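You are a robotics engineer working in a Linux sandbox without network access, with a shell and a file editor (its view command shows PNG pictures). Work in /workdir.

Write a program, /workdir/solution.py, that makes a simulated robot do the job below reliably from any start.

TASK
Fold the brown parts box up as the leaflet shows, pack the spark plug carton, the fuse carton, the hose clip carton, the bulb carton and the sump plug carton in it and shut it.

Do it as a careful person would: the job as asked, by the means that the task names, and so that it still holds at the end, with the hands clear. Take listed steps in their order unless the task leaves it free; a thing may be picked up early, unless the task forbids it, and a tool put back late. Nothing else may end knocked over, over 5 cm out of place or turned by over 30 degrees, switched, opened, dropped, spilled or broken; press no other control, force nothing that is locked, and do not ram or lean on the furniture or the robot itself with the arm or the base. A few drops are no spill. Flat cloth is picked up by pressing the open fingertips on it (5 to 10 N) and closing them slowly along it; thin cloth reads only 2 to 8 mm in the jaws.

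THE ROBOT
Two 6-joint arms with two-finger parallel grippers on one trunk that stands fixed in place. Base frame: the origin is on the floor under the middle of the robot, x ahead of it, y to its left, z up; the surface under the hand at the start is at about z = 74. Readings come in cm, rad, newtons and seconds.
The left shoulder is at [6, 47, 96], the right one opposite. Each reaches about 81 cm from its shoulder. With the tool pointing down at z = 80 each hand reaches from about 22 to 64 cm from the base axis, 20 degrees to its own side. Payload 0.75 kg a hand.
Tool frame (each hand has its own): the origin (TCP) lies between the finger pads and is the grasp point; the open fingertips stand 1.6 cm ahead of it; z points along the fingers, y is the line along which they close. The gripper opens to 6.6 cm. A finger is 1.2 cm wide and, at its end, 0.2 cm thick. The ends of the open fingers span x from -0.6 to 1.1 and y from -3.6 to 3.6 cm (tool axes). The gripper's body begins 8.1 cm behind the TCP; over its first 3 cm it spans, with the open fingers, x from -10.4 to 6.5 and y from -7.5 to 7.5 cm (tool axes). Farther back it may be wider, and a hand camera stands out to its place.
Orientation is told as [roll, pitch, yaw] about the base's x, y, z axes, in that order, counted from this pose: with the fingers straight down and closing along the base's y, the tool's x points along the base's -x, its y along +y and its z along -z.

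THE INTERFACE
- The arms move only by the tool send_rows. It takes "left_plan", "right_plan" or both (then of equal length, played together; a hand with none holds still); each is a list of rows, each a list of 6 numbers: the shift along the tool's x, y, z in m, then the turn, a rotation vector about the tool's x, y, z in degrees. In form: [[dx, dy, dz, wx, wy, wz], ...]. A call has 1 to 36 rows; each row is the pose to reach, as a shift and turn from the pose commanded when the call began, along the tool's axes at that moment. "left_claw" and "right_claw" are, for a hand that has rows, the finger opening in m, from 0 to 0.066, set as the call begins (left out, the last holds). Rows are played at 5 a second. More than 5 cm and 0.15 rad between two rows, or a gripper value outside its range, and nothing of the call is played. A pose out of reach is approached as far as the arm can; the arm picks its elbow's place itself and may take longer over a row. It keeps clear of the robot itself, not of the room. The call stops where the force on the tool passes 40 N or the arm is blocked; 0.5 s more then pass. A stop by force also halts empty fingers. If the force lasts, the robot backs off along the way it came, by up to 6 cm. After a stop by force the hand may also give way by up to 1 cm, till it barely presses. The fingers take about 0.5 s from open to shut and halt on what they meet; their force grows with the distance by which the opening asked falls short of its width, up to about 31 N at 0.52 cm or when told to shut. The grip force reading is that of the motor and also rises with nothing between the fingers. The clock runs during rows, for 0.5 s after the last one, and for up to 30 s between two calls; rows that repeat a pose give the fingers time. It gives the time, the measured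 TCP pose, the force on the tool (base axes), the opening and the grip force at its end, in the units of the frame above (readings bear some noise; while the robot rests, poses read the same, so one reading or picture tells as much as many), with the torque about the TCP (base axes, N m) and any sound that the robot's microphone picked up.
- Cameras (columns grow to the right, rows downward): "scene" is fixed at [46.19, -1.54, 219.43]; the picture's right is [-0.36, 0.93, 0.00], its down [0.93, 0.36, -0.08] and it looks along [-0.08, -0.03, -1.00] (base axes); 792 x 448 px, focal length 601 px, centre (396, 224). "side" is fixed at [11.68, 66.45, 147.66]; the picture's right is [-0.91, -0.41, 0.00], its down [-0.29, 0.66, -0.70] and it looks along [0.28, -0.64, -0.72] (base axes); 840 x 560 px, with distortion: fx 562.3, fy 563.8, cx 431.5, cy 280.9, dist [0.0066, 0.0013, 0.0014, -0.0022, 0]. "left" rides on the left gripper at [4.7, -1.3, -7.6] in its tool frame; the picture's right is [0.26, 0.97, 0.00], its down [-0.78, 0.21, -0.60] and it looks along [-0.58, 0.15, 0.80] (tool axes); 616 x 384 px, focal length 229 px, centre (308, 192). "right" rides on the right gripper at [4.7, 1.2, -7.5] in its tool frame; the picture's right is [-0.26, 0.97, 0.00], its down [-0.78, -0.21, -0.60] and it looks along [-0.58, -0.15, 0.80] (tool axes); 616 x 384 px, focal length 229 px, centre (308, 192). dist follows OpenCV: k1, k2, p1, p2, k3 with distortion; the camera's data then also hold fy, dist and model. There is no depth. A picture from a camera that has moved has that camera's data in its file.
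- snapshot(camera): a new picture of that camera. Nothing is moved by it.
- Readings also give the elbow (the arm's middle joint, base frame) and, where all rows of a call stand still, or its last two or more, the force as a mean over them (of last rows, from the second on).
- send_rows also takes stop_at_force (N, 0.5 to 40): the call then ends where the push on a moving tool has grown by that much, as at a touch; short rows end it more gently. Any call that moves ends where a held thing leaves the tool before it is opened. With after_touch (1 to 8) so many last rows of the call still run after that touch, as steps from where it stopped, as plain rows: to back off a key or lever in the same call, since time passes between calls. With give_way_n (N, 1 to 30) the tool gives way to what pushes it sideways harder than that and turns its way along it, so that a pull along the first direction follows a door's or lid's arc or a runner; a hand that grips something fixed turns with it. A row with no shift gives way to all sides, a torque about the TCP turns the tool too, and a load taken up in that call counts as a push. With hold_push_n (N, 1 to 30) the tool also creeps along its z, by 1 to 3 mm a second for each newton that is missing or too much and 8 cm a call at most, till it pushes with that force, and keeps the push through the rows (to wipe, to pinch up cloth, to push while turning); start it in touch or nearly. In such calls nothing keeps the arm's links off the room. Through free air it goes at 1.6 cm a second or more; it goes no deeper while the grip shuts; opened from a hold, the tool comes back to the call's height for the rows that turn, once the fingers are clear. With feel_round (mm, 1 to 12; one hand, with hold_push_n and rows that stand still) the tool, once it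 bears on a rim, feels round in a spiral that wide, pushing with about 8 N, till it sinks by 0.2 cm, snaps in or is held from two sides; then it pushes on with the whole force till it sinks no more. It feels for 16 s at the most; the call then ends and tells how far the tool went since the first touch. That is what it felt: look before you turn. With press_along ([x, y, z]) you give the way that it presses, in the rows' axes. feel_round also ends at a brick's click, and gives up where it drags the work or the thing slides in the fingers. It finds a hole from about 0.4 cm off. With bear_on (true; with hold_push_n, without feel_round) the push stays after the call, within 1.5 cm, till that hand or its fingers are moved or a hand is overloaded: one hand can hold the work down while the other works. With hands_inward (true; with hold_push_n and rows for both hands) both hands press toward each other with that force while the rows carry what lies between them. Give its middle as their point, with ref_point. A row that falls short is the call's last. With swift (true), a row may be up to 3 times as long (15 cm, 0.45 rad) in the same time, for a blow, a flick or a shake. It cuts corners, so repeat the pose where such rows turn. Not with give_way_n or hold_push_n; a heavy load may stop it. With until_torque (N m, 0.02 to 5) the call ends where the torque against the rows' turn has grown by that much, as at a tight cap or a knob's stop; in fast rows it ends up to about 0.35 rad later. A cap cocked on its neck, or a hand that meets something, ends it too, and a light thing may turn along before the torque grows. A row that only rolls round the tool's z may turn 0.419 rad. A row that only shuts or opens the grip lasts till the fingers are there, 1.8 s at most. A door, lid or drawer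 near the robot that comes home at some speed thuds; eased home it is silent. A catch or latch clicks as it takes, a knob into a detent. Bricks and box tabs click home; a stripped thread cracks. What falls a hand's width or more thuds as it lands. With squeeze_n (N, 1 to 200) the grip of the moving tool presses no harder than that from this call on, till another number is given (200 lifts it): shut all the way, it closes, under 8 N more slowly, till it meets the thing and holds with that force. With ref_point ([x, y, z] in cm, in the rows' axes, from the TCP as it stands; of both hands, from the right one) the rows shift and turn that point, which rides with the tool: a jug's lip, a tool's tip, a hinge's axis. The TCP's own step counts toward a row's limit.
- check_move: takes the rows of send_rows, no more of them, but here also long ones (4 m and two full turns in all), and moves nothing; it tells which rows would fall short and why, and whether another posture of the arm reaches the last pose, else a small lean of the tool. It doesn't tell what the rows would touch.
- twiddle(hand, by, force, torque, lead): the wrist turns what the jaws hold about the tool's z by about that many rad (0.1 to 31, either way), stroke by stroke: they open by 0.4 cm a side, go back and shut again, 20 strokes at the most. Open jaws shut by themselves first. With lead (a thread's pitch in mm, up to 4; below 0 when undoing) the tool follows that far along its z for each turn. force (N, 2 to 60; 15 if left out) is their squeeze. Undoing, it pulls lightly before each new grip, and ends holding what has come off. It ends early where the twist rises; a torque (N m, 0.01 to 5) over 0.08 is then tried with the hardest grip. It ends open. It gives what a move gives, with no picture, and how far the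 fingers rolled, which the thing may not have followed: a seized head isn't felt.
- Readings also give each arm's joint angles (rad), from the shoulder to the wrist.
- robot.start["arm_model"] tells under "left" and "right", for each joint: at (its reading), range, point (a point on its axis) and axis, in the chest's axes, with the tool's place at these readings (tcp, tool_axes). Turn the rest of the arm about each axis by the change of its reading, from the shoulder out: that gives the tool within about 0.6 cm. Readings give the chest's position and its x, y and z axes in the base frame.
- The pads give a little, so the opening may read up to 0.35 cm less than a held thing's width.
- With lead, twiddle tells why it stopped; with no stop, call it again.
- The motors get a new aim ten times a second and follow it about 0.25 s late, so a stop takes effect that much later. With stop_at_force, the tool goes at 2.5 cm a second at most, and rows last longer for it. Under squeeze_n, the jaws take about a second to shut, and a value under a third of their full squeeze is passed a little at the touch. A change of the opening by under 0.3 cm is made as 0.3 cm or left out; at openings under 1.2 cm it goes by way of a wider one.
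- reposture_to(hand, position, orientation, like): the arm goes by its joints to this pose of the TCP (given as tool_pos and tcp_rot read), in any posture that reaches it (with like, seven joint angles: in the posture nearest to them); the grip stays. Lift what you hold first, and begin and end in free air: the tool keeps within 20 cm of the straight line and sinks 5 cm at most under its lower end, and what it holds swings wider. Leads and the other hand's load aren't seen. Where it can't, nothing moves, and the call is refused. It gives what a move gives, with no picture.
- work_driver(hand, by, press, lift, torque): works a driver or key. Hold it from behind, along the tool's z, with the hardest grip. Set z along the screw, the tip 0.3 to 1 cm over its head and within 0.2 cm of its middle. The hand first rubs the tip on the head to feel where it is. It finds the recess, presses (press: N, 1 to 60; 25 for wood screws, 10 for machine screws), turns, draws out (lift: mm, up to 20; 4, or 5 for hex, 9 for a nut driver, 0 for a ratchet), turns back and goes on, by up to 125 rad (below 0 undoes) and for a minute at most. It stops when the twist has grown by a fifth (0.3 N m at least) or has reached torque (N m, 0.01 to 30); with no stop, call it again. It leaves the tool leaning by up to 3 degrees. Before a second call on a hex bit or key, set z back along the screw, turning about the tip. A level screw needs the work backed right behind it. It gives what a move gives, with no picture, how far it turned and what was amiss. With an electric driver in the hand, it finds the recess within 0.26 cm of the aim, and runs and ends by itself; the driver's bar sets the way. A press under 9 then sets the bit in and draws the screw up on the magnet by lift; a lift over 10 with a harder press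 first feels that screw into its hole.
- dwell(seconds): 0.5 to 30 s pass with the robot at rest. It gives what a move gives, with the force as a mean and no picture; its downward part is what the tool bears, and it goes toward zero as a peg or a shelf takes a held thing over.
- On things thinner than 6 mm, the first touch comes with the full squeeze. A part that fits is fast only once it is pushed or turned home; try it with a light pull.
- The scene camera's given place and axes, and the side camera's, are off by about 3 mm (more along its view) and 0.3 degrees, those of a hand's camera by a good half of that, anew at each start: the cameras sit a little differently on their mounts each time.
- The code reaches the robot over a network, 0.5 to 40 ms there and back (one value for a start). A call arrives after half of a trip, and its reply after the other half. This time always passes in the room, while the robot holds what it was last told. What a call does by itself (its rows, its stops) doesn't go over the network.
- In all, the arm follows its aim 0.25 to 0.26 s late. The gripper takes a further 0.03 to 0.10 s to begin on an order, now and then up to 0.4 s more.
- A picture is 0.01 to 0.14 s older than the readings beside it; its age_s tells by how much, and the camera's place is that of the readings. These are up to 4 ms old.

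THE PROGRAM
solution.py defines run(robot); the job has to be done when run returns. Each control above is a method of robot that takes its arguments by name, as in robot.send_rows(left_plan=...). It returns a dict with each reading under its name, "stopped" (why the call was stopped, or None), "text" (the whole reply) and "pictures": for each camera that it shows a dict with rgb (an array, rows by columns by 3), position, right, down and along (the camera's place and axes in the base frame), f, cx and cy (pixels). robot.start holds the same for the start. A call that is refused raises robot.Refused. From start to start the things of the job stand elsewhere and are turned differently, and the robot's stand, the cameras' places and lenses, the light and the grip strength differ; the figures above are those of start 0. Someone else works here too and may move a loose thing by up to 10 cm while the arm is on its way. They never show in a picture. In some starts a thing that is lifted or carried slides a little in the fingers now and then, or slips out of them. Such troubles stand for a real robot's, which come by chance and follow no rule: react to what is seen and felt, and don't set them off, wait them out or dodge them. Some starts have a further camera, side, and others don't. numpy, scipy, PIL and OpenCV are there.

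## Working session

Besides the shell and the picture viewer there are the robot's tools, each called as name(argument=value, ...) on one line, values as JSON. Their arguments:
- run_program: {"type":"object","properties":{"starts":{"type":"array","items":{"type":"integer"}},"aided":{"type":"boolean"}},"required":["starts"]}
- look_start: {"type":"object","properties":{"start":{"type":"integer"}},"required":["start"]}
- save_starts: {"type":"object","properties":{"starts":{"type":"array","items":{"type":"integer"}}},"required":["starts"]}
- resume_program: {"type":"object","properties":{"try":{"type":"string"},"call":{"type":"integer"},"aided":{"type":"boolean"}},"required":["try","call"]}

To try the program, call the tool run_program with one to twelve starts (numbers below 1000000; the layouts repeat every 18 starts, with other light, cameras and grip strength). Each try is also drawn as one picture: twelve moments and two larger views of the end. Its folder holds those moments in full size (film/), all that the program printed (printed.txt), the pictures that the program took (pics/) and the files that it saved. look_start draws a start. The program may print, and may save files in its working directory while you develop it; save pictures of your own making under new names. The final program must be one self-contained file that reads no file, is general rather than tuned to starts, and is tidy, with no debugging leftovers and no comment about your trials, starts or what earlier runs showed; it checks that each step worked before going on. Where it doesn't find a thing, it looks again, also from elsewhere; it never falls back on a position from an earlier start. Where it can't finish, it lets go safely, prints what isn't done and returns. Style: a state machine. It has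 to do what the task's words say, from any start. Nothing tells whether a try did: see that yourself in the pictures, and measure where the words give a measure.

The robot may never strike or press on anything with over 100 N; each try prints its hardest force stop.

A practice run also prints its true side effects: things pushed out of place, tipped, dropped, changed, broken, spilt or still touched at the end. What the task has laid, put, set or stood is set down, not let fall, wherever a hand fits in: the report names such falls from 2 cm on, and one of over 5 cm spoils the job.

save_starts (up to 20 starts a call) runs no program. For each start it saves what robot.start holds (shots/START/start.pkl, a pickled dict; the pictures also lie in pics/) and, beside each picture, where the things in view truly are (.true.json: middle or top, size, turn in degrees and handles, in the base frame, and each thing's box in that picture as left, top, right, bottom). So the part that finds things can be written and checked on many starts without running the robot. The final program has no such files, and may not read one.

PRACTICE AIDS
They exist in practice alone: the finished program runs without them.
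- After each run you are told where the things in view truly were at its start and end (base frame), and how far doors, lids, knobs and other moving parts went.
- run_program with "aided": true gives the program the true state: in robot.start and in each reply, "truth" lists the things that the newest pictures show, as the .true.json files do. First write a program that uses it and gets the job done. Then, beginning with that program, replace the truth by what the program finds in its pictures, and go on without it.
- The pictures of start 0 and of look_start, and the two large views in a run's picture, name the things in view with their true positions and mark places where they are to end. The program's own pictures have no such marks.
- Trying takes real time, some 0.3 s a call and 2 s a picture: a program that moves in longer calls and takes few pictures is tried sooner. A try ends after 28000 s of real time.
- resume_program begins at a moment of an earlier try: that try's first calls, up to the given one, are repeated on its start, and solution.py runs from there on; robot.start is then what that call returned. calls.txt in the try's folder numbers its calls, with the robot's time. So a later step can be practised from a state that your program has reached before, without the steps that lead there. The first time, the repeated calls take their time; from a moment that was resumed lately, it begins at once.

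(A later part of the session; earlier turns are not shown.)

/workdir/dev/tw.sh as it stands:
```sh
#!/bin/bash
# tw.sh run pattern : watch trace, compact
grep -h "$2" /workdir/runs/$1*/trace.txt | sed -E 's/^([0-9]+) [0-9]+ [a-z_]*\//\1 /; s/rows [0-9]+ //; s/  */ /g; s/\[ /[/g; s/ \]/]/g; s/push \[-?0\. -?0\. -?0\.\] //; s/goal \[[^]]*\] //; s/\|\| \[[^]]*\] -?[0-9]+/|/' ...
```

run_program(starts=[18,19,20,21,22,23,25,26,27,28,31,35], aided=true)

```text
start 18: the program ran to its end; ended at 1127 s after 791 calls; force stops 0; side effects: none; picture: runs/069_start18/film.png
truly, at the start (base frame, cm): brown parts box middle [35.1, 8.7, 74.1], turned -168.0 degrees; spark plug carton middle [30.4, 39.1, 75.1], turned -17.0 degrees; brown parts box inside top [35.2, 8.5, 74.3], turned -168.0 degrees; fuse carton middle [55.8, 24.0, 75.0], turned 50.0 degrees; hose clip carton middle [42.0, 37.2, 75.2], turned 148.0 degrees; bulb carton middle [53.6, -29.9, 75.1], turned -71.0 degrees; sump plug carton middle [38.5, -46.0, 75.1], turned -159.0 degrees; brown parts box lid middle [39.2, -10.5, 74.1], turned to -0.0 degrees (shut 90.0, open 0.0); brown parts box right lid wing middle [27.8, -13.3, 74.1], turned to 0.0 degrees (shut 90.0, open 0.0); brown parts box back wall middle [37.2, -1.2, 74.1], turned to -0.0 degrees (shut 90.0, open 0.0); brown parts box right back ear middle [24.7, -3.8, 74.1], turned to 0.0 degrees (shut 90.0, open 0.0); brown parts box lid flap middle [41.1, -19.4, 74.1], turned to 0.0 degrees (shut 90.0, open 0.0); brown parts box left lid wing middle [50.7, -8.4, 74.1], turned to 0.0 degrees (shut 90.0, open 0.0); brown parts box right side middle [22.6, 6.0, 74.1], turned to 0.0 degrees (shut 90.0, open 0.0); brown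 parts box left back ear middle [49.7, 1.6, 74.1], turned to 0.0 degrees (shut 90.0, open 0.0); brown parts box inner wall middle [31.8, 24.3, 74.1], turned to -0.0 degrees (shut 90.0, open 0.0)
truly, at the end (base frame, cm): brown parts box middle [35.9, 2.7, 74.1], turned -178.0 degrees; spark plug carton middle [39.7, 5.8, 75.4], turned 2.0 degrees; brown parts box inside top [35.9, 2.5, 74.3], turned -178.0 degrees; fuse carton middle [31.2, 5.2, 75.3], turned 3.0 degrees; hose clip carton middle [40.7, 0.8, 75.5], turned 91.0 degrees; bulb carton middle [36.1, 0.1, 75.4], turned -88.0 degrees; sump plug carton middle [31.0, 0.0, 75.4], turned -88.0 degrees; amber lens middle [37.8, 76.2, 75.9], turned -90.0 degrees; clear lens middle [37.8, 85.9, 75.9], turned -90.0 degrees; chrome bezel middle [48.8, 84.6, 76.0], turned -90.0 degrees; bezel rest middle [48.8, 84.6, 74.8], turned -90.0 degrees
truly, parts that move: brown parts box lid turns from 90 (shut) to 0 (open) degrees: -0 at the start, -0.2 to 92.9 on the way, 92.6 at the end; brown parts box right lid wing turns from 90 (shut) to 0 (open) degrees: 0 at the start, 0 to 158.6 on the way, 94.2 at the end; brown parts box back wall turns from 90 (shut) to 0 (open) degrees: -0 at the start, -0.2 to 90.5 on the way, 90.2 at the end; brown parts box right back ear turns from 90 (shut) to 0 (open) degrees: 0 at the start, -60.9 to 169.9 on the way, 100.7 at the end; brown parts box lid flap turns from 90 (shut) to 0 (open) degrees: 0 at the start, 0 to 128 on the way, 87.2 at the end; brown parts box left lid wing turns from 90 (shut) to 0 (open) degrees: 0 at the start, 0 to 165.5 on the way, 98.2 at the end; brown parts box right side turns from 90 (shut) to 0 (open) degrees: 0 at the start, -0.1 to 155.5 on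 the way, 90.6 at the end; brown parts box left back ear turns from 90 (shut) to 0 (open) degrees: 0 at the start, -40.2 to 151.6 on the way, 90 at the end

start 19: the program ran to its end; ended at 1231 s after 846 calls; force stops 0; side effects: none; picture: runs/069_start19/film.png
truly, at the start (base frame, cm): brown parts box middle [36.6, 5.7, 74.1], turned 161.0 degrees; spark plug carton middle [25.6, 29.8, 75.1], turned -7.0 degrees; brown parts box inside top [36.6, 5.5, 74.3], turned 161.0 degrees; fuse carton middle [59.8, 26.0, 75.0], turned 2.0 degrees; hose clip carton middle [41.5, 34.2, 75.2], turned -71.0 degrees; bulb carton middle [38.1, -35.9, 75.1], turned 110.0 degrees; sump plug carton middle [46.0, -34.4, 75.1], turned -59.0 degrees; brown parts box inner wall middle [41.9, 20.8, 74.1], turned to -0.0 degrees (shut 90.0, open 0.0); brown parts box wall top middle [41.0, 18.0, 74.1], turned to -0.0 degrees (shut 90.0, open 0.0); brown parts box front wall middle [40.0, 15.2, 74.1], turned to -0.0 degrees (shut 90.0, open 0.0); brown parts box back wall middle [33.3, -3.8, 74.1], turned to -0.0 degrees (shut 90.0, open 0.0); brown parts box lid middle [30.1, -12.8, 74.1], turned to -0.0 degrees (shut 90.0, open 0.0); brown parts box right front ear middle [27.9, 19.4, 74.1], turned to -0.0 degrees (shut 90.0, open 0.0); brown parts box left front ear middle [52.0, 10.9, 74.1], turned to -0.0 degrees (shut 90.0, open 0.0); brown parts box left back ear middle [45.4, -8.0, 74.1], turned to 0.0 degrees (shut 90.0, open 0.0); brown parts box left lid wing middle [41.0, -17.0, 74.1], turned to 0.0 degrees (shut 90.0, open 0.0)
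truly, at the end (base frame, cm): brown parts box middle [36.3, 3.2, 74.1], turned -179.0 degrees; spark plug carton middle [39.9, 5.9, 75.4], turned -178.0 degrees; brown parts box inside top [36.3, 3.0, 74.3], turned -179.0 degrees; fuse carton middle [31.1, 5.5, 75.3], turned 2.0 degrees; hose clip carton middle [41.1, 0.8, 75.5], turned -88.0 degrees; bulb carton middle [36.3, 0.3, 75.4], turned 92.0 degrees; sump plug carton middle [31.0, 0.3, 75.4], turned 91.0 degrees; amber lens middle [37.8, 76.2, 75.9], turned -90.0 degrees; clear lens middle [37.8, 85.9, 75.9], turned -90.0 degrees; chrome bezel middle [48.8, 84.6, 76.0], turned -90.0 degrees; red lens middle [37.8, 95.6, 75.9], turned -90.0 degrees
truly, parts that move: brown parts box inner wall turns from 90 (shut) to 0 (open) degrees: -0 at the start, -1.6 to 134.8 on the way, 88 at the end; brown parts box wall top turns from 90 (shut) to 0 (open) degrees: -0 at the start, -0.1 to 94.1 on the way, 91.2 at the end; brown parts box front wall turns from 90 (shut) to 0 (open) degrees: -0 at the start, -0 to 90.5 on the way, 89.5 at the end; brown parts box back wall turns from 90 (shut) to 0 (open) degrees: -0 at the start, -0.6 to 90.5 on the way, 90.1 at the end; brown parts box lid turns from 90 (shut) to 0 (open) degrees: -0 at the start, -0.1 to 93.7 on the way, 93 at the end; brown parts box right front ear turns from 90 (shut) to 0 (open) degrees: -0 at the start, -57 to 150.5 on the way, 89.6 at the end; brown parts box left front ear turns from 90 (shut) to 0 (open) degrees: -0 at the start, -71.6 to 150.6 on the way, 89.6 at the end; brown parts box left back ear turns from 90 (shut) to 0 (open) degrees: 0 at the start, -71.6 to 155.1 on the way, 91.6 at the end

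start 20: the program ran to its end; ended at 1048 s after 712 calls; force stops 0; side effects: none; picture: runs/069_start20/film.png
truly, at the start (base frame, cm): brown parts box middle [41.0, 2.0, 74.1], turned 172.0 degrees; spark plug carton middle [27.0, 41.8, 75.1], turned 19.0 degrees; brown parts box inside top [40.9, 1.8, 74.3], turned 172.0 degrees; fuse carton middle [42.8, 44.6, 75.0], turned 35.0 degrees; hose clip carton middle [54.2, 31.7, 75.2], turned 151.0 degrees; bulb carton middle [44.2, -41.0, 75.1], turned -85.0 degrees; sump plug carton middle [33.6, -35.9, 75.1], turned 161.0 degrees; brown parts box inner wall middle [43.3, 17.8, 74.1], turned to -0.0 degrees (shut 90.0, open 0.0); brown parts box wall top middle [42.9, 14.9, 74.1], turned to -0.0 degrees (shut 90.0, open 0.0); brown parts box right front ear middle [29.7, 13.7, 74.1], turned to -0.0 degrees (shut 90.0, open 0.0); brown parts box front wall middle [42.4, 11.9, 74.1], turned to -0.0 degrees (shut 90.0, open 0.0); brown parts box right back ear middle [26.9, -6.1, 74.1], turned to 0.0 degrees (shut 90.0, open 0.0); brown parts box right lid wing middle [26.5, -16.1, 74.1], turned to 0.0 degrees (shut 90.0, open 0.0); brown parts box right side middle [28.3, 3.8, 74.1], turned to 0.0 degrees (shut 90.0, open 0.0); brown parts box back wall middle [39.5, -8.0, 74.1], turned to -0.0 degrees (shut 90.0, open 0.0); brown parts box left front ear middle [55.1, 10.0, 74.1], turned to -0.0 degrees (shut 90.0, open 0.0)
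truly, at the end (base frame, cm): brown parts box middle [36.0, 3.0, 74.1], turned -176.0 degrees; spark plug carton middle [39.8, 6.5, 75.4], turned 3.0 degrees; brown parts box inside top [36.0, 2.9, 74.3], turned -176.0 degrees; fuse carton middle [31.0, 5.5, 75.3], turned 3.0 degrees; hose clip carton middle [41.1, 1.2, 75.5], turned 95.0 degrees; bulb carton middle [36.3, 0.5, 75.4], turned -87.0 degrees; sump plug carton middle [31.3, 0.0, 75.4], turned -87.0 degrees; amber lens middle [37.8, 76.2, 75.9], turned -90.0 degrees; clear lens middle [37.8, 85.9, 75.9], turned -90.0 degrees; chrome bezel middle [48.8, 84.6, 76.0], turned -90.0 degrees; red lens middle [37.8, 95.6, 75.9], turned -90.0 degrees
truly, parts that move: brown parts box inner wall turns from 90 (shut) to 0 (open) degrees: -0 at the start, -1.4 to 134.4 on the way, 87.7 at the end; brown parts box wall top turns from 90 (shut) to 0 (open) degrees: -0 at the start, -0.2 to 94.7 on the way, 91.5 at the end; brown parts box right front ear turns from 90 (shut) to 0 (open) degrees: -0 at the start, -57.4 to 151.1 on the way, 89.6 at the end; brown parts box front wall turns from 90 (shut) to 0 (open) degrees: -0 at the start, -0 to 90.6 on the way, 89.5 at the end; brown parts box right back ear turns from 90 (shut) to 0 (open) degrees: 0 at the start, -57.4 to 166.5 on the way, 98.5 at the end; brown parts box right lid wing turns from 90 (shut) to 0 (open) degrees: 0 at the start, 0 to 157.8 on the way, 93.4 at the end; brown parts box right side turns from 90 (shut) to 0 (open) degrees: 0 at the start, 0 to 154.5 on the way, 89.9 at the end; brown parts box back wall turns from 90 (shut) to 0 (open) degrees: -0 at the start, -0.3 to 90.6 on the way, 87.7 at the end

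start 21: the program ran to its end; ended at 1097 s after 754 calls; force stops 0; side effects: none; picture: runs/069_start21/film.png
truly, at the start (base frame, cm): brown parts box middle [38.7, 0.5, 74.1], turned 162.0 degrees; spark plug carton middle [49.2, 24.2, 75.1], turned -124.0 degrees; brown parts box inside top [38.7, 0.4, 74.3], turned 162.0 degrees; fuse carton middle [40.1, 28.9, 75.0], turned -97.0 degrees; hose clip carton middle [33.0, 26.3, 75.2], turned -98.0 degrees; bulb carton middle [30.3, -42.7, 75.1], turned -70.0 degrees; sump plug carton middle [49.6, -41.0, 75.1], turned -22.0 degrees; brown parts box lid middle [32.6, -18.1, 74.1], turned to -0.0 degrees (shut 90.0, open 0.0); brown parts box left lid wing middle [43.6, -22.1, 74.1], turned to 0.0 degrees (shut 90.0, open 0.0); brown parts box lid flap middle [29.7, -26.7, 74.1], turned to 0.0 degrees (shut 90.0, open 0.0); brown parts box back wall middle [35.6, -9.0, 74.1], turned to -0.0 degrees (shut 90.0, open 0.0); brown parts box left back ear middle [47.7, -13.0, 74.1], turned to 0.0 degrees (shut 90.0, open 0.0); brown parts box right lid wing middle [21.4, -14.7, 74.1], turned to 0.0 degrees (shut 90.0, open 0.0); brown parts box right front ear middle [29.7, 14.1, 74.1], turned to -0.0 degrees (shut 90.0, open 0.0); brown parts box right side middle [26.6, 4.6, 74.1], turned to 0.0 degrees (shut 90.0, open 0.0); brown parts box right back ear middle [23.4, -4.9, 74.1], turned to 0.0 degrees (shut 90.0, open 0.0)
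truly, at the end (base frame, cm): brown parts box middle [35.6, 2.7, 74.1], turned -180.0 degrees; spark plug carton middle [39.8, 5.2, 75.4], turned -180.0 degrees; brown parts box inside top [35.6, 2.5, 74.3], turned -180.0 degrees; fuse carton middle [30.7, 5.4, 75.3], turned 1.0 degrees; hose clip carton middle [40.3, 0.3, 75.5], turned -90.0 degrees; sump plug carton middle [30.6, 0.3, 75.4], turned 90.0 degrees; amber lens middle [37.8, 71.2, 75.9], turned -90.0 degrees; clear lens middle [37.8, 80.9, 75.9], turned -90.0 degrees; red lens middle [37.8, 90.6, 75.9], turned -90.0 degrees; chrome bezel middle [48.8, 79.6, 76.0], turned -90.0 degrees; bezel rest middle [48.8, 79.6, 74.8], turned -90.0 degrees
truly, parts that move: brown parts box lid turns from 90 (shut) to 0 (open) degrees: -0 at the start, -0.2 to 94.4 on the way, 93.7 at the end; brown parts box left lid wing turns from 90 (shut) to 0 (open) degrees: 0 at the start, 0 to 165.6 on the way, 98.2 at the end; brown parts box lid flap turns from 90 (shut) to 0 (open) degrees: 0 at the start, 0 to 131.2 on the way, 86 at the end; brown parts box back wall turns from 90 (shut) to 0 (open) degrees: -0 at the start, -0.6 to 90.6 on the way, 87.8 at the end; brown parts box left back ear turns from 90 (shut) to 0 (open) degrees: 0 at the start, -38.3 to 163.7 on the way, 96.8 at the end; brown parts box right lid wing turns from 90 (shut) to 0 (open) degrees: 0 at the start, 0 to 152.9 on the way, 90.7 at the end; brown parts box right front ear turns from 90 (shut) to 0 (open) degrees: -0 at the start, -60.1 to 150.9 on the way, 89.6 at the end; brown parts box right side turns from 90 (shut) to 0 (open) degrees: 0 at the start, 0 to 156 on the way, 89.8 at the end

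start 22: the program ran to its end; ended at 1302 s after 896 calls; force stops 0; side effects: none; picture: runs/069_start22/film.png
truly, at the start (base frame, cm): brown parts box middle [35.8, 2.8, 74.1], turned 173.0 degrees; spark plug carton middle [38.2, 27.9, 75.1], turned 137.0 degrees; brown parts box inside top [35.8, 2.7, 74.3], turned 173.0 degrees; fuse carton middle [26.9, 43.8, 75.0], turned -16.0 degrees; hose clip carton middle [61.6, 23.2, 75.2], turned -3.0 degrees; bulb carton middle [24.4, -45.3, 75.1], turned -106.0 degrees; sump plug carton middle [42.6, -40.3, 75.1], turned -117.0 degrees; brown parts box lid middle [33.3, -16.6, 74.1], turned to 0.0 degrees (shut 90.0, open 0.0); brown parts box left lid wing middle [44.8, -18.5, 74.1], turned to 0.0 degrees (shut 90.0, open 0.0); brown parts box back wall middle [34.5, -7.2, 74.1], turned to -0.0 degrees (shut 90.0, open 0.0); brown parts box left back ear middle [47.2, -8.7, 74.1], turned to 0.0 degrees (shut 90.0, open 0.0); brown parts box lid flap middle [32.1, -25.7, 74.1], turned to 0.0 degrees (shut 90.0, open 0.0); brown parts box inner wall middle [37.9, 18.7, 74.1], turned to -0.0 degrees (shut 90.0, open 0.0); brown parts box wall top middle [37.5, 15.8, 74.1], turned to -0.0 degrees (shut 90.0, open 0.0); brown parts box front wall middle [37.1, 12.8, 74.1], turned to -0.0 degrees (shut 90.0, open 0.0); brown parts box right lid wing middle [21.6, -15.4, 74.1], turned to 0.0 degrees (shut 90.0, open 0.0)
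truly, at the end (base frame, cm): brown parts box middle [35.9, 1.9, 74.1], turned -180.0 degrees; spark plug carton middle [39.4, 4.7, 75.4], turned -179.0 degrees; brown parts box inside top [35.9, 1.7, 74.3], turned -180.0 degrees; fuse carton middle [30.8, 4.5, 75.3], turned 0.0 degrees; bulb carton middle [35.9, -0.8, 75.4], turned -91.0 degrees; sump plug carton middle [30.9, -0.9, 75.4], turned -90.0 degrees; amber lens middle [37.8, 76.2, 75.9], turned -90.0 degrees; clear lens middle [37.8, 85.9, 75.9], turned -90.0 degrees; chrome bezel middle [48.8, 84.6, 76.0], turned -90.0 degrees; red lens middle [37.8, 95.6, 75.9], turned -90.0 degrees
truly, parts that move: brown parts box lid turns from 90 (shut) to 0 (open) degrees: 0 at the start, -0.2 to 94.1 on the way, 94.1 at the end; brown parts box left lid wing turns from 90 (shut) to 0 (open) degrees: 0 at the start, 0 to 164.3 on the way, 97.6 at the end; brown parts box back wall turns from 90 (shut) to 0 (open) degrees: -0 at the start, -2 to 90.6 on the way, 88.1 at the end; brown parts box left back ear turns from 90 (shut) to 0 (open) degrees: 0 at the start, -56.1 to 155.3 on the way, 92.5 at the end; brown parts box lid flap turns from 90 (shut) to 0 (open) degrees: 0 at the start, 0 to 129.6 on the way, 85.7 at the end; brown parts box inner wall turns from 90 (shut) to 0 (open) degrees: -0 at the start, -1.6 to 130.2 on the way, 87.6 at the end; brown parts box wall top turns from 90 (shut) to 0 (open) degrees: -0 at the start, -0.5 to 94 on the way, 91.6 at the end; brown parts box front wall turns from 90 (shut) to 0 (open) degrees: -0 at the start, -0 to 90.5 on the way, 89.5 at the end

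start 23: the program ran to its end; ended at 1133 s after 798 calls; force stops 1, the hardest at 53 N; side effects: none; picture: runs/069_start23/film.png
truly, at the start (base frame, cm): brown parts box middle [39.3, 6.6, 74.1], turned -175.0 degrees; spark plug carton middle [40.0, 37.6, 75.1], turned 147.0 degrees; brown parts box inside top [39.3, 6.5, 74.3], turned -175.0 degrees; fuse carton middle [55.1, 26.3, 75.0], turned 48.0 degrees; hose clip carton middle [64.6, 38.0, 75.2], turned 20.0 degrees; bulb carton middle [40.2, -46.6, 75.1], turned 89.0 degrees; sump plug carton middle [41.6, -30.3, 75.1], turned 137.0 degrees; brown parts box inner wall middle [37.8, 22.6, 74.1], turned to -0.0 degrees (shut 90.0, open 0.0); brown parts box wall top middle [38.0, 19.6, 74.1], turned to -0.0 degrees (shut 90.0, open 0.0); brown parts box front wall middle [38.3, 16.7, 74.1], turned to -0.0 degrees (shut 90.0, open 0.0); brown parts box left front ear middle [51.1, 17.8, 74.1], turned to -0.0 degrees (shut 90.0, open 0.0); brown parts box right front ear middle [25.6, 15.4, 74.1], turned to -0.0 degrees (shut 90.0, open 0.0); brown parts box left side middle [52.0, 7.8, 74.1], turned to 0.0 degrees (shut 90.0, open 0.0); brown parts box right back ear middle [27.5, -4.5, 74.1], turned to 0.0 degrees (shut 90.0, open 0.0); brown parts box right lid wing middle [29.5, -14.3, 74.1], turned to 0.0 degrees (shut 90.0, open 0.0); brown parts box back wall middle [40.2, -3.4, 74.1], turned to -0.0 degrees (shut 90.0, open 0.0)
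truly, at the end (base frame, cm): brown parts box middle [35.9, 3.1, 74.1], turned -177.0 degrees; spark plug carton middle [39.8, 6.2, 75.4], turned -176.0 degrees; brown parts box inside top [35.9, 3.0, 74.3], turned -177.0 degrees; fuse carton middle [31.2, 5.6, 75.3], turned 3.0 degrees; hose clip carton middle [41.5, 0.8, 75.5], turned -87.0 degrees; bulb carton middle [36.2, 0.7, 75.4], turned -87.0 degrees; sump plug carton middle [31.0, -0.1, 75.4], turned -87.0 degrees
truly, parts that move: brown parts box inner wall turns from 90 (shut) to 0 (open) degrees: -0 at the start, -0.1 to 139.1 on the way, 87.7 at the end; brown parts box wall top turns from 90 (shut) to 0 (open) degrees: -0 at the start, -0.4 to 94.9 on the way, 91.5 at the end; brown parts box front wall turns from 90 (shut) to 0 (open) degrees: -0 at the start, -0 to 90.6 on the way, 89.5 at the end; brown parts box left front ear turns from 90 (shut) to 0 (open) degrees: -0 at the start, -46.9 to 151.8 on the way, 89.6 at the end; brown parts box right front ear turns from 90 (shut) to 0 (open) degrees: -0 at the start, -57.8 to 151.6 on the way, 89.6 at the end; brown parts box left side turns from 90 (shut) to 0 (open) degrees: 0 at the start, 0 to 151.6 on the way, 90.1 at the end; brown parts box right back ear turns from 90 (shut) to 0 (open) degrees: 0 at the start, -57.8 to 163.8 on the way, 97 at the end; brown parts box right lid wing turns from 90 (shut) to 0 (open) degrees: 0 at the start, 0 to 154.4 on the way, 91.5 at the end

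start 25: the program ran to its end; ended at 1075 s after 739 calls; force stops 0; side effects: none; picture: runs/069_start25/film.png
truly, at the start (base frame, cm): brown parts box middle [44.1, -9.6, 74.1], turned 27.0 degrees; spark plug carton middle [49.1, 45.0, 75.1], turned 159.0 degrees; brown parts box inside top [44.0, -9.5, 74.3], turned 27.0 degrees; fuse carton middle [33.7, 30.1, 75.0], turned -106.0 degrees; hose clip carton middle [59.2, 26.5, 75.2], turned -25.0 degrees; bulb carton middle [26.6, -30.2, 75.1], turned -145.0 degrees; sump plug carton middle [45.2, -35.9, 75.1], turned 61.0 degrees; brown parts box left side middle [32.7, -15.5, 74.1], turned to 0.0 degrees (shut 90.0, open 0.0); brown parts box front wall middle [48.6, -18.6, 74.1], turned to -0.0 degrees (shut 90.0, open 0.0); brown parts box left front ear middle [37.2, -24.4, 74.1], turned to -0.0 degrees (shut 90.0, open 0.0); brown parts box wall top middle [50.0, -21.3, 74.1], turned to -0.0 degrees (shut 90.0, open 0.0); brown parts box back wall middle [39.5, -0.7, 74.1], turned to -0.0 degrees (shut 90.0, open 0.0); brown parts box left back ear middle [28.1, -6.5, 74.1], turned to 0.0 degrees (shut 90.0, open 0.0); brown parts box inner wall middle [51.3, -23.9, 74.1], turned to -0.0 degrees (shut 90.0, open 0.0); brown parts box lid flap middle [31.0, 16.0, 74.1], turned to 0.0 degrees (shut 90.0, open 0.0); brown parts box right side middle [55.5, -3.8, 74.1], turned to 0.0 degrees (shut 90.0, open 0.0)
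truly, at the end (base frame, cm): brown parts box middle [35.7, -2.0, 74.1], turned -1.0 degrees; spark plug carton middle [39.0, -3.9, 75.4], turned -1.0 degrees; brown parts box inside top [35.7, -1.8, 74.3], turned -1.0 degrees; fuse carton middle [30.7, -4.5, 75.3], turned -1.0 degrees; hose clip carton middle [40.6, 0.7, 75.5], turned -91.0 degrees; bulb carton middle [35.6, 0.4, 75.4], turned -91.0 degrees; sump plug carton middle [30.4, 0.9, 75.4], turned 90.0 degrees
truly, parts that move: brown parts box left side turns from 90 (shut) to 0 (open) degrees: 0 at the start, -0.1 to 152.8 on the way, 89.8 at the end; brown parts box front wall turns from 90 (shut) to 0 (open) degrees: -0 at the start, -0 to 90.5 on the way, 89.5 at the end; brown parts box left front ear turns from 90 (shut) to 0 (open) degrees: -0 at the start, -51.7 to 151.3 on the way, 89.6 at the end; brown parts box wall top turns from 90 (shut) to 0 (open) degrees: -0 at the start, -0.1 to 94 on the way, 91.1 at the end; brown parts box back wall turns from 90 (shut) to 0 (open) degrees: -0 at the start, -2.2 to 90.6 on the way, 89.5 at the end; brown parts box left back ear turns from 90 (shut) to 0 (open) degrees: 0 at the start, -51.8 to 169.9 on the way, 100.6 at the end; brown parts box inner wall turns from 90 (shut) to 0 (open) degrees: -0 at the start, -0.4 to 134.8 on the way, 88.1 at the end; brown parts box lid flap turns from 90 (shut) to 0 (open) degrees: 0 at the start, 0 to 127.5 on the way, 86.4 at the end

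start 26: the program ran to its end; ended at 1015 s after 705 calls; force stops 0; side effects: none; picture: runs/069_start26/film.png
truly, at the start (base frame, cm): brown parts box middle [38.9, 14.3, 74.1], turned 171.0 degrees; spark plug carton middle [32.0, 49.0, 75.1], turned 36.0 degrees; brown parts box inside top [38.9, 14.2, 74.3], turned 171.0 degrees; fuse carton middle [56.1, 45.9, 75.0], turned 164.0 degrees; hose clip carton middle [43.1, 39.2, 75.2], turned -160.0 degrees; bulb carton middle [38.5, -49.3, 75.1], turned 134.0 degrees; sump plug carton middle [50.5, -32.3, 75.1], turned -40.0 degrees; brown parts box inner wall middle [41.5, 30.1, 74.1], turned to -0.0 degrees (shut 90.0, open 0.0); brown parts box wall top middle [41.0, 27.2, 74.1], turned to -0.0 degrees (shut 90.0, open 0.0); brown parts box front wall middle [40.5, 24.3, 74.1], turned to -0.0 degrees (shut 90.0, open 0.0); brown parts box left front ear middle [53.1, 22.1, 74.1], turned to -0.0 degrees (shut 90.0, open 0.0); brown parts box lid middle [35.7, -5.1, 74.1], turned to 0.0 degrees (shut 90.0, open 0.0); brown parts box lid flap middle [34.2, -14.0, 74.1], turned to 0.0 degrees (shut 90.0, open 0.0); brown parts box back wall middle [37.3, 4.4, 74.1], turned to -0.0 degrees (shut 90.0, open 0.0); brown parts box right lid wing middle [24.1, -3.5, 74.1], turned to 0.0 degrees (shut 90.0, open 0.0); brown parts box right front ear middle [27.9, 26.3, 74.1], turned to -0.0 degrees (shut 90.0, open 0.0)
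truly, at the end (base frame, cm): brown parts box middle [35.8, 2.7, 74.1], turned -179.0 degrees; spark plug carton middle [39.7, 5.4, 75.4], turned 0.0 degrees; brown parts box inside top [35.8, 2.5, 74.3], turned -179.0 degrees; fuse carton middle [31.0, 5.1, 75.3], turned -180.0 degrees; hose clip carton middle [40.6, 0.5, 75.5], turned 90.0 degrees; bulb carton middle [35.7, 0.4, 75.4], turned -89.0 degrees; sump plug carton middle [30.6, -0.1, 75.4], turned 91.0 degrees; amber lens middle [32.8, 81.2, 75.9], turned -90.0 degrees; clear lens middle [32.8, 90.9, 75.9], turned -90.0 degrees; chrome bezel middle [43.8, 89.6, 76.0], turned -90.0 degrees; bezel rest middle [43.8, 89.6, 74.8], turned -90.0 degrees
truly, parts that move: brown parts box inner wall turns from 90 (shut) to 0 (open) degrees: -0 at the start, -0.4 to 137 on the way, 88.3 at the end; brown parts box wall top turns from 90 (shut) to 0 (open) degrees: -0 at the start, -0.4 to 93.5 on the way, 91 at the end; brown parts box front wall turns from 90 (shut) to 0 (open) degrees: -0 at the start, -0 to 90.6 on the way, 89.5 at the end; brown parts box left front ear turns from 90 (shut) to 0 (open) degrees: -0 at the start, -70.4 to 150.1 on the way, 89.6 at the end; brown parts box lid turns from 90 (shut) to 0 (open) degrees: 0 at the start, -0.2 to 93.6 on the way, 91.9 at the end; brown parts box lid flap turns from 90 (shut) to 0 (open) degrees: 0 at the start, 0 to 127.8 on the way, 87.8 at the end; brown parts box back wall turns from 90 (shut) to 0 (open) degrees: -0 at the start, -2.1 to 90.7 on the way, 87.6 at the end; brown parts box right lid wing turns from 90 (shut) to 0 (open) degrees: 0 at the start, 0 to 151.5 on the way, 89.7 at the end

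start 27: the program ran to its end; ended at 1032 s after 722 calls; force stops 0; side effects: none; picture: runs/069_start27/film.png
truly, at the start (base frame, cm): brown parts box middle [43.3, 3.7, 74.1], turned 171.0 degrees; spark plug carton middle [26.3, 44.3, 75.1], turned 0.0 degrees; brown parts box inside top [43.3, 3.6, 74.3], turned 171.0 degrees; fuse carton middle [36.9, 43.5, 75.0], turned 117.0 degrees; hose clip carton middle [42.2, 33.8, 75.2], turned 141.0 degrees; bulb carton middle [50.1, -31.8, 75.1], turned 116.0 degrees; sump plug carton middle [65.7, -33.5, 75.1], turned 178.0 degrees; brown parts box right front ear middle [32.1, 15.5, 74.1], turned to -0.0 degrees (shut 90.0, open 0.0); brown parts box inner wall middle [45.7, 19.6, 74.1], turned to -0.0 degrees (shut 90.0, open 0.0); brown parts box wall top middle [45.3, 16.6, 74.1], turned to -0.0 degrees (shut 90.0, open 0.0); brown parts box front wall middle [44.8, 13.7, 74.1], turned to -0.0 degrees (shut 90.0, open 0.0); brown parts box right back ear middle [29.2, -4.3, 74.1], turned to 0.0 degrees (shut 90.0, open 0.0); brown parts box right lid wing middle [28.8, -14.3, 74.1], turned to 0.0 degrees (shut 90.0, open 0.0); brown parts box right side middle [30.6, 5.6, 74.1], turned to 0.0 degrees (shut 90.0, open 0.0); brown parts box back wall middle [41.8, -6.2, 74.1], turned to -0.0 degrees (shut 90.0, open 0.0); brown parts box lid middle [40.4, -15.7, 74.1], turned to -0.0 degrees (shut 90.0, open 0.0)
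truly, at the end (base frame, cm): brown parts box middle [36.0, 2.3, 74.1], turned -179.0 degrees; spark plug carton middle [39.9, 5.3, 75.4], turned 2.0 degrees; fuse carton middle [31.1, 5.0, 75.3], turned -179.0 degrees; hose clip carton middle [40.7, 0.7, 75.5], turned 92.0 degrees; bulb carton middle [36.1, -0.4, 75.4], turned -88.0 degrees; sump plug carton middle [30.8, -0.7, 75.4], turned -88.0 degrees; amber lens middle [37.8, 76.2, 75.9], turned -90.0 degrees; clear lens middle [37.8, 85.9, 75.9], turned -90.0 degrees; chrome bezel middle [48.8, 84.6, 76.0], turned -90.0 degrees; red lens middle [37.8, 95.6, 75.9], turned -90.0 degrees
truly, parts that move: brown parts box right front ear turns from 90 (shut) to 0 (open) degrees: -0 at the start, -56.4 to 150.7 on the way, 89.6 at the end; brown parts box inner wall turns from 90 (shut) to 0 (open) degrees: -0 at the start, -0 to 140 on the way, 87.5 at the end; brown parts box wall top turns from 90 (shut) to 0 (open) degrees: -0 at the start, -0.3 to 94.4 on the way, 91.7 at the end; brown parts box front wall turns from 90 (shut) to 0 (open) degrees: -0 at the start, -0 to 90.5 on the way, 89.5 at the end; brown parts box right back ear turns from 90 (shut) to 0 (open) degrees: 0 at the start, -59.1 to 167 on the way, 98.9 at the end; brown parts box right lid wing turns from 90 (shut) to 0 (open) degrees: 0 at the start, 0 to 159 on the way, 94.3 at the end; brown parts box right side turns from 90 (shut) to 0 (open) degrees: 0 at the start, -0.1 to 155 on the way, 90.2 at the end; brown parts box back wall turns from 90 (shut) to 0 (open) degrees: -0 at the start, -3.7 to 90.6 on the way, 89.9 at the end

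start 28: the program ran to its end; ended at 1052 s after 724 calls; force stops 0; side effects: none; picture: runs/069_start28/film.png
truly, at the start (base frame, cm): brown parts box middle [42.6, 4.8, 74.1], turned -174.0 degrees; spark plug carton middle [31.6, 30.9, 75.1], turned 39.0 degrees; brown parts box inside top [42.6, 4.7, 74.3], turned -174.0 degrees; fuse carton middle [64.3, 34.3, 75.0], turned 89.0 degrees; hose clip carton middle [35.3, 41.6, 75.2], turned 37.0 degrees; bulb carton middle [25.8, -39.1, 75.1], turned -57.0 degrees; sump plug carton middle [53.7, -40.7, 75.1], turned 44.0 degrees; brown parts box inner wall middle [40.9, 20.8, 74.1], turned to -0.0 degrees (shut 90.0, open 0.0); brown parts box wall top middle [41.2, 17.8, 74.1], turned to -0.0 degrees (shut 90.0, open 0.0); brown parts box front wall middle [41.5, 14.9, 74.1], turned to -0.0 degrees (shut 90.0, open 0.0); brown parts box right back ear middle [30.9, -6.5, 74.1], turned to 0.0 degrees (shut 90.0, open 0.0); brown parts box right front ear middle [28.8, 13.4, 74.1], turned to -0.0 degrees (shut 90.0, open 0.0); brown parts box right lid wing middle [33.1, -16.2, 74.1], turned to 0.0 degrees (shut 90.0, open 0.0); brown parts box right side middle [29.9, 3.5, 74.1], turned to 0.0 degrees (shut 90.0, open 0.0); brown parts box left front ear middle [54.3, 16.1, 74.1], turned to -0.0 degrees (shut 90.0, open 0.0); brown parts box back wall middle [43.7, -5.2, 74.1], turned to -0.0 degrees (shut 90.0, open 0.0)
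truly, at the end (base frame, cm): brown parts box middle [36.3, 2.6, 74.1], turned -179.0 degrees; spark plug carton middle [40.1, 5.3, 75.4], turned 1.0 degrees; brown parts box inside top [36.3, 2.4, 74.3], turned -179.0 degrees; fuse carton middle [31.3, 5.2, 75.3], turned 1.0 degrees; hose clip carton middle [41.5, 0.5, 75.5], turned -85.0 degrees; bulb carton middle [36.7, -0.2, 75.4], turned -90.0 degrees; sump plug carton middle [31.4, -0.1, 75.4], turned 91.0 degrees; amber lens middle [37.8, 76.2, 75.9], turned -90.0 degrees; clear lens middle [37.8, 85.9, 75.9], turned -90.0 degrees; chrome bezel middle [48.8, 84.6, 76.0], turned -90.0 degrees; bezel rest middle [48.8, 84.6, 74.8], turned -90.0 degrees
truly, parts that move: brown parts box inner wall turns from 90 (shut) to 0 (open) degrees: -0 at the start, -0 to 138.8 on the way, 88.1 at the end; brown parts box wall top turns from 90 (shut) to 0 (open) degrees: -0 at the start, -0.3 to 94 on the way, 91.1 at the end; brown parts box front wall turns from 90 (shut) to 0 (open) degrees: -0 at the start, -0 to 90.5 on the way, 89.5 at the end; brown parts box right back ear turns from 90 (shut) to 0 (open) degrees: 0 at the start, -49.3 to 171.4 on the way, 101.6 at the end; brown parts box right front ear turns from 90 (shut) to 0 (open) degrees: -0 at the start, -49.3 to 151.2 on the way, 89.6 at the end; brown parts box right lid wing turns from 90 (shut) to 0 (open) degrees: 0 at the start, 0 to 155.8 on the way, 92.3 at the end; brown parts box right side turns from 90 (shut) to 0 (open) degrees: 0 at the start, 0 to 152.2 on the way, 90 at the end; brown parts box left front ear turns from 90 (shut) to 0 (open) degrees: -0 at the start, -68.4 to 149.2 on the way, 89.6 at the end

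start 31: the program ran to its end; ended at 1179 s after 821 calls; force stops 0; side effects: none; picture: runs/069_start31/film.png
truly, at the start (base frame, cm): brown parts box middle [41.0, -6.7, 74.1], turned 158.0 degrees; spark plug carton middle [63.8, 8.3, 75.1], turned -98.0 degrees; brown parts box inside top [41.0, -6.9, 74.3], turned 158.0 degrees; fuse carton middle [45.0, 23.2, 75.0], turned 165.0 degrees; hose clip carton middle [21.8, 28.9, 75.2], turned -90.0 degrees; bulb carton middle [42.5, -44.6, 75.1], turned 72.0 degrees; sump plug carton middle [25.9, -45.2, 75.1], turned -138.0 degrees; brown parts box right front ear middle [32.9, 7.3, 74.1], turned to -0.0 degrees (shut 90.0, open 0.0); brown parts box lid middle [33.7, -24.9, 74.1], turned to -0.0 degrees (shut 90.0, open 0.0); brown parts box left lid wing middle [44.5, -29.6, 74.1], turned to 0.0 degrees (shut 90.0, open 0.0); brown parts box lid flap middle [30.4, -33.4, 74.1], turned to 0.0 degrees (shut 90.0, open 0.0); brown parts box back wall middle [37.3, -16.1, 74.1], turned to -0.0 degrees (shut 90.0, open 0.0); brown parts box left back ear middle [49.2, -20.8, 74.1], turned to 0.0 degrees (shut 90.0, open 0.0); brown parts box wall top middle [45.9, 5.4, 74.1], turned to -0.0 degrees (shut 90.0, open 0.0); brown parts box right side middle [29.1, -2.0, 74.1], turned to 0.0 degrees (shut 90.0, open 0.0); brown parts box front wall middle [44.8, 2.6, 74.1], turned to -0.0 degrees (shut 90.0, open 0.0)
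truly, at the end (base frame, cm): brown parts box middle [36.7, 2.5, 74.1], turned -178.0 degrees; spark plug carton middle [40.3, 5.6, 75.4], turned 3.0 degrees; brown parts box inside top [36.7, 2.3, 74.3], turned -178.0 degrees; fuse carton middle [32.1, 5.1, 75.3], turned -176.0 degrees; hose clip carton middle [41.6, 1.0, 75.5], turned -88.0 degrees; bulb carton middle [37.1, -0.1, 75.4], turned 91.0 degrees; sump plug carton middle [31.9, -0.6, 75.4], turned 91.0 degrees; amber lens middle [37.8, 66.2, 75.9], turned -90.0 degrees; clear lens middle [37.8, 75.9, 75.9], turned -90.0 degrees; red lens middle [37.8, 85.6, 75.9], turned -90.0 degrees; chrome bezel middle [48.8, 74.6, 76.0], turned -90.0 degrees; bezel rest middle [48.8, 74.6, 74.8], turned -90.0 degrees
truly, parts that move: brown parts box right front ear turns from 90 (shut) to 0 (open) degrees: -0 at the start, -52.9 to 150.3 on the way, 89.6 at the end; brown parts box lid turns from 90 (shut) to 0 (open) degrees: -0 at the start, -0.1 to 94.3 on the way, 94.3 at the end; brown parts box left lid wing turns from 90 (shut) to 0 (open) degrees: 0 at the start, 0 to 162.9 on the way, 96.6 at the end; brown parts box lid flap turns from 90 (shut) to 0 (open) degrees: 0 at the start, 0 to 126.8 on the way, 85.5 at the end; brown parts box back wall turns from 90 (shut) to 0 (open) degrees: -0 at the start, -0.8 to 90.7 on the way, 88.1 at the end; brown parts box left back ear turns from 90 (shut) to 0 (open) degrees: 0 at the start, -69.5 to 162.7 on the way, 96.3 at the end; brown parts box wall top turns from 90 (shut) to 0 (open) degrees: -0 at the start, -1.2 to 94 on the way, 91.2 at the end; brown parts box right side turns from 90 (shut) to 0 (open) degrees: 0 at the start, 0 to 153.2 on the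 way, 90.4 at the end

start 35: the program ran to its end; ended at 1236 s after 899 calls; force stops 0; side effects: none; picture: runs/069_start35/film.png
truly, at the start (base frame, cm): brown parts box middle [40.2, -10.6, 74.1], turned -15.0 degrees; spark plug carton middle [26.4, 24.5, 75.1], turned -52.0 degrees; brown parts box inside top [40.2, -10.5, 74.3], turned -15.0 degrees; fuse carton middle [37.0, 37.9, 75.0], turned -91.0 degrees; hose clip carton middle [50.4, 33.4, 75.2], turned 43.0 degrees; bulb carton middle [24.9, -32.1, 75.1], turned 50.0 degrees; sump plug carton middle [47.7, -42.2, 75.1], turned 120.0 degrees; brown parts box front wall middle [37.5, -20.3, 74.1], turned to -0.0 degrees (shut 90.0, open 0.0); brown parts box left lid wing middle [34.2, 11.7, 74.1], turned to 0.0 degrees (shut 90.0, open 0.0); brown parts box wall top middle [36.7, -23.2, 74.1], turned to -0.0 degrees (shut 90.0, open 0.0); brown parts box inner wall middle [35.9, -26.0, 74.1], turned to -0.0 degrees (shut 90.0, open 0.0); brown parts box left back ear middle [30.5, 2.4, 74.1], turned to 0.0 degrees (shut 90.0, open 0.0); brown parts box left front ear middle [25.2, -16.8, 74.1], turned to -0.0 degrees (shut 90.0, open 0.0); brown parts box lid middle [45.4, 8.3, 74.1], turned to 0.0 degrees (shut 90.0, open 0.0); brown parts box right front ear middle [49.9, -23.7, 74.1], turned to -0.0 degrees (shut 90.0, open 0.0); brown parts box left side middle [27.8, -7.2, 74.1], turned to 0.0 degrees (shut 90.0, open 0.0)
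truly, at the end (base frame, cm): brown parts box middle [35.7, -2.5, 74.1], turned -2.0 degrees; spark plug carton middle [39.2, -4.8, 75.4], turned 178.0 degrees; brown parts box inside top [35.7, -2.3, 74.3], turned -2.0 degrees; fuse carton middle [30.7, -4.8, 75.3], turned -2.0 degrees; hose clip carton middle [41.0, 0.2, 75.5], turned -91.0 degrees; bulb carton middle [36.1, 0.2, 75.4], turned -92.0 degrees; sump plug carton middle [31.0, 0.5, 75.4], turned -92.0 degrees; amber lens middle [37.8, 66.2, 75.9], turned -90.0 degrees; clear lens middle [37.8, 75.9, 75.9], turned -90.0 degrees; red lens middle [37.8, 85.6, 75.9], turned -90.0 degrees; chrome bezel middle [48.8, 74.6, 76.0], turned -90.0 degrees; bezel rest middle [48.8, 74.6, 74.8], turned -90.0 degrees
truly, parts that move: brown parts box front wall turns from 90 (shut) to 0 (open) degrees: -0 at the start, -0 to 90.5 on the way, 89.5 at the end; brown parts box left lid wing turns from 90 (shut) to 0 (open) degrees: 0 at the start, 0 to 156.5 on the way, 92.9 at the end; brown parts box wall top turns from 90 (shut) to 0 (open) degrees: -0 at the start, -0.2 to 98.2 on the way, 93.5 at the end; brown parts box inner wall turns from 90 (shut) to 0 (open) degrees: -0 at the start, -1.6 to 107.6 on the way, 85.7 at the end; brown parts box left back ear turns from 90 (shut) to 0 (open) degrees: 0 at the start, -57.7 to 166.2 on the way, 98.5 at the end; brown parts box left front ear turns from 90 (shut) to 0 (open) degrees: -0 at the start, -57.7 to 150.6 on the way, 89.6 at the end; brown parts box lid turns from 90 (shut) to 0 (open) degrees: 0 at the start, -0.5 to 94.1 on the way, 93.7 at the end; brown parts box right front ear turns from 90 (shut) to 0 (open) degrees: -0 at the start, -70.7 to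 149.4 on the way, 89.6 at the end
```

```bash
cd /workdir/runs; for d in 069_*; do echo == $d; grep -h "Could not\|Not done\|heard\|force on\|blocked\|Error\|^end\|The box is" $d/out.txt | cut -c1-150 | tr '\n' '|' | sed 's/   !! call//g; s/heard: //g'; echo; done; echo; for d in 069_*; do echo $d drags $(grep -c drag_box $d/out.txt) pries $(grep -c ground $d/out.txt) slides $(grep -c "slide\[" $d/out.txt) transfers $(grep -c "transfer\[" $d/out.txt) setdown $(grep -c "set_down\[" $d/out.txt) clamps $(grep clamp_front $d/trace.txt | grep -c "rows [89]\|rows 1[0-9]"); done
```

```text
== 069_start18
The box is folded, packed and shut.|end @791 t=1127 real 2189 cpu 44|
== 069_start19
Could not roll the front wall over the ears: the inner does not come up| 469 click, click|The box is folded, packed and shut.|end @846 t=1230 real 2377 cpu 45|
== 069_start20
 281 click, click|The box is folded, packed and shut.|end @712 t=1048 real 2040 cpu 37|
== 069_start21
 338 click, click|The box is folded, packed and shut.|end @754 t=1097 real 2149 cpu 43|
== 069_start22
Could not roll the front wall over the ears: the inner does not come up|Could not roll the front wall over the ears: the inner does not come up| 483 click, click|The box is folded, packed and shut.|end @896 t=1302 real 2446 cpu 51|
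== 069_start23
 229 stopped: stopped in row 2 (left hand): the force on the tool passed its limit at 53 N (the readings are from after the stop); the comma|Could not turn the front ears in: stopped in row 2 (left hand): the force on the tool passed its limit at 53 N (the readings are from after the stop);| 395 click, click|The box is folded, packed and shut.|end @798 t=1133 real 2179 cpu 46|
== 069_start25
 357 click, click|The box is folded, packed and shut.|end @739 t=1075 real 2160 cpu 42|
== 069_start26
 324 click, click|The box is folded, packed and shut.|end @705 t=1015 real 2043 cpu 39|
== 069_start27
 338 click, click|The box is folded, packed and shut.|end @722 t=1032 real 2022 cpu 39|
== 069_start28
 302 click, click|The box is folded, packed and shut.|end @724 t=1052 real 2068 cpu 38|
== 069_start31
 444 click, click|The box is folded, packed and shut.|end @821 t=1179 real 2335 cpu 50|
== 069_start35
Could not roll the front wall over the ears: the front wall does not close up| 471 click, click|The box is folded, packed and shut.|end @899 t=1236 real 2420 cpu 49|

069_start18 drags 3 pries 6 slides 0 transfers 11 setdown 10 clamps 1
069_start19 drags 3 pries 9 slides 0 transfers 10 setdown 10 clamps 1
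069_start20 drags 3 pries 6 slides 0 transfers 8 setdown 6 clamps 2
069_start21 drags 3 pries 6 slides 0 transfers 10 setdown 8 clamps 2
069_start22 drags 3 pries 14 slides 1 transfers 8 setdown 7 clamps 1
069_start23 drags 4 pries 6 slides 0 transfers 11 setdown 8 clamps 1
069_start25 drags 3 pries 7 slides 0 transfers 8 setdown 8 clamps 1
069_start26 drags 3 pries 6 slides 0 transfers 8 setdown 7 clamps 1
069_start27 drags 4 pries 6 slides 0 transfers 7 setdown 7 clamps 1
069_start28 drags 3 pries 7 slides 0 transfers 7 setdown 7 clamps 1
069_start31 drags 3 pries 8 slides 4 transfers 8 setdown 8 clamps 1
069_start35 drags 6 pries 7 slides 0 transfers 8 setdown 8 clamps 9
```

```bash
cd /workdir/dev; ./tw.sh 069_start18 latch_front 150 | tail -12; echo; grep -n -A32 "^front_wall" ../runs/069_start22/out.txt | grep -v "^[0-9]*- *\(spark\|fuse\|hose\|bulb\|sump\)" | cut -c1-200 | head -60
```

```text
377 latch_front l off [0.12 0.13 -0.32] F [2.19 -1.22 1.1] gap 0.0 | 90.5 59.5 119.9 90.0 90.0 foot -6.78 0.62
381 latch_front l off [0.26 0.12 0.26] F [5.42 -7.56 14.3] push [0. 0. -5.] gap 0.0 | 90.5 63.0 116.6 90.0 90.0 foot -6.77 0.58
385 latch_front l off [0.27 0.18 0.18] F [3.76 -3.44 20.9] push [0. 0. -16.21] gap 0.0 | 90.5 79.5 100.9 90.0 90.0 foot -6.79 0.40
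389 latch_front l off [0.26 0.3 0.25] F [2.78 -1.73 28.9] push [0. 0. -24.07] gap 0.0 | 90.5 80.4 100.0 90.0 90.0 foot -6.78 0.39
393 latch_front l off [0.22 0.27 0.21] F [2.28 -1.92 28.6] push [0. 0. -26.26] gap 0.0 | 90.5 83.7 96.7 90.0 90.0 foot -6.78 0.35
397 latch_front l off [0.3 0.24 0.03] F [1.01 1.29 30.2] push [0. 0. -28.69] gap 0.0 | 89.7 93.2 87.3 89.6 89.6 foot -6.79 0.25
401 latch_front r off [1.12 -0.69 -0.47] F [-3.9 0.34 -0.2] push [0. -4. 0.] gap 0.0 | 89.6 94.8 85.6 89.6 89.6 foot -6.78 0.23
409 latch_front r off [-0.27 -0.01 0.05] F [-4.34 -4.06 -2.] gap 0.0 | 89.7 94.9 85.6 89.6 89.6 foot -6.79 0.23
413 latch_front r off [-0.28 -0.13 0.17] F [-3.22 -2.37 -1.3] gap 0.0 | 89.7 94.9 85.6 89.6 89.6 foot -6.79 0.23
417 latch_front r off [0.09 -0.01 -0.19] F [0.7 0.19 -2.2] gap 0.0 | 89.7 94.9 85.6 89.6 89.6 foot -6.79 0.23
425 latch_front l off [0.1 0.38 0.11] F [-0.7 -0.19 1.1] gap 0.0 | 89.5 92.8 86.4 89.6 89.6 foot -6.67 0.25
429 latch_front l off [0.05 0.2 0.09] F [-1.19 0.81 -0.8] gap 0.0 | 89.5 92.8 86.4 89.6 89.6 foot -6.67 0.25

45:front_wall @215 t=373
46-  hold_down['right', 2.5] @215 t=373
47-      look@220 box [40.42  4.12] 179.1 err [0.32 0.72] 0.1 
48-  raise_front @223 t=380
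49-    start_panel['left', 36, 0.9] @223 t=380
50-      ground 0.27
51-      look@236 box [40.39  4.09] 179.1 err [0.29 0.69] 0.1 front=1(0.4) inner=-2(0.2)
52-      ground 0.24
53-      look@250 box [40.38  4.09] 179.2 err [0.38 0.69] 0.2 front=2(0.5) inner=-3(-0.5)
54-      ground 0.26
55-      look@263 box [40.37  4.14] 179.1 err [0.37 0.74] 0.1 front=2(0.3) inner=-3(-0.3)
56-Could not roll the front wall over the ears: the inner does not come up
57-come_clear @263 t=438
58-take_stock['FRONT_WALL'] @275 t=461
59-      look@276 box [40.25  3.6 ] 179.2 err [0.35 0.7 ] 0.2 
65-      look@280 box [40.24  3.56] 179.2 err [0.34 0.66] 0.2 front=1(0.3)
66:front_wall @280 t=466
67-  hold_down['right', 2.5] @280 t=466
68-      look@285 box [40.25  3.58] 179.2 err [0.35 0.68] 0.2 
69-  raise_front @290 t=481
70-    start_panel['left', 36, 0.9] @290 t=481
71-      ground 0.27
72-      look@303 box [40.25  3.58] 179.2 err [0.35 0.68] 0.2 front=1(-0.0) inner=-1(0.5)
73-      ground 0.26
74-      look@317 box [40.25  3.58] 179.2 err [0.35 0.68] 0.2 front=2(0.3) inner=-3(-1.4)
75-      ground 0.25
76-      look@332 box [40.25  3.58] 179.3 err [0.35 0.68] 0.3 front=2(0.2) inner=-2(-0.9)
77-Could not roll the front wall over the ears: the inner does not come up
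78-come_clear @332 t=541
79-take_stock['FRONT_WALL'] @344 t=564
80-      look@345 box [40.23  3.02] 179.2 err [0.33 0.72] 0.2 
86-      look@349 box [40.23  2.98] 179.2 err [0.33 0.68] 0.2 front=1(0.1)
87:front_wall @349 t=570
88-  hold_down['right', 2.5] @349 t=570
89-      look@354 box [40.23  3.  ] 179.2 err [0.33 0.7 ] 0.2 
90-  raise_front @359 t=585
91-    start_panel['left', 36, 0.9] @359 t=585
92-      ground 0.25
93-      look@375 box [40.23  2.98] 179.2 err [0.33 0.68] 0.2 front=1(0.2) inner=-1(-1.4)
94-      ground 0.23
95-      look@388 box [40.2   2.97] 179.3 err [0.3  0.77] 0.3 front=2(-0.0) inner=1(-1.6)
96-      ground 0.24
97-      look@404 box [40.18  2.99] 179.4 err [0.28 0.69] 0.4 front=14(11.8) top=0(8.4) inner=6(0.6)
98-  roll_front @416 t=680
99-   !! call 421 stopped: stopped in row 4 (left hand): the held thing left the tool; the commanded pose is now the measured one | clock: 692.0 left_tool_pos: [34.23, 9.39, 79.31] left_tcp_rot: [-0.6
100-   !! call 424 stopped: stopped in row 3 (left hand): the held thing left the tool; the commanded pose is now the measured one | clock: 695.6 left_tool_pos: [34.56, 9.79, 78.68] left_tcp_rot: [-0.
101-  clamp_front @426 t=698
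102-  latch_front @446 t=707
103-   !! call 483 heard: click, click
104-      look@533 box [40.81  3.62] 183.1 err [0.31 0.82] 0.1 front=90(89.5)
105-back_ears @533 t=745
106-  sweep_back_ear[1, 156] @539 t=753
107-      look@549 box [40.99  3.44] 183.2 err [0.39 0.74] 0.2 near back ear=102(100.3)
108-  sweep_back_ear[-1, 156] @549 t=779
109-      look@559 box [41.    3.39] 183.2 err [0.3  0.79] 0.2 far back ear=93(92.5)
110-lid_panels @562 t=811
111-      look@565 box [41.02  3.33] 183.2 err [0.32 0.73] 0.2 
112-  drag_box @565 t=811
113-      look@570 box [41.06  3.3 ] 183.2 err [0.36 0.7 ] 0.2 
114-      look@578 box [40.52  3.85] 181.8 err [0.32 0.75] 0.8 
```

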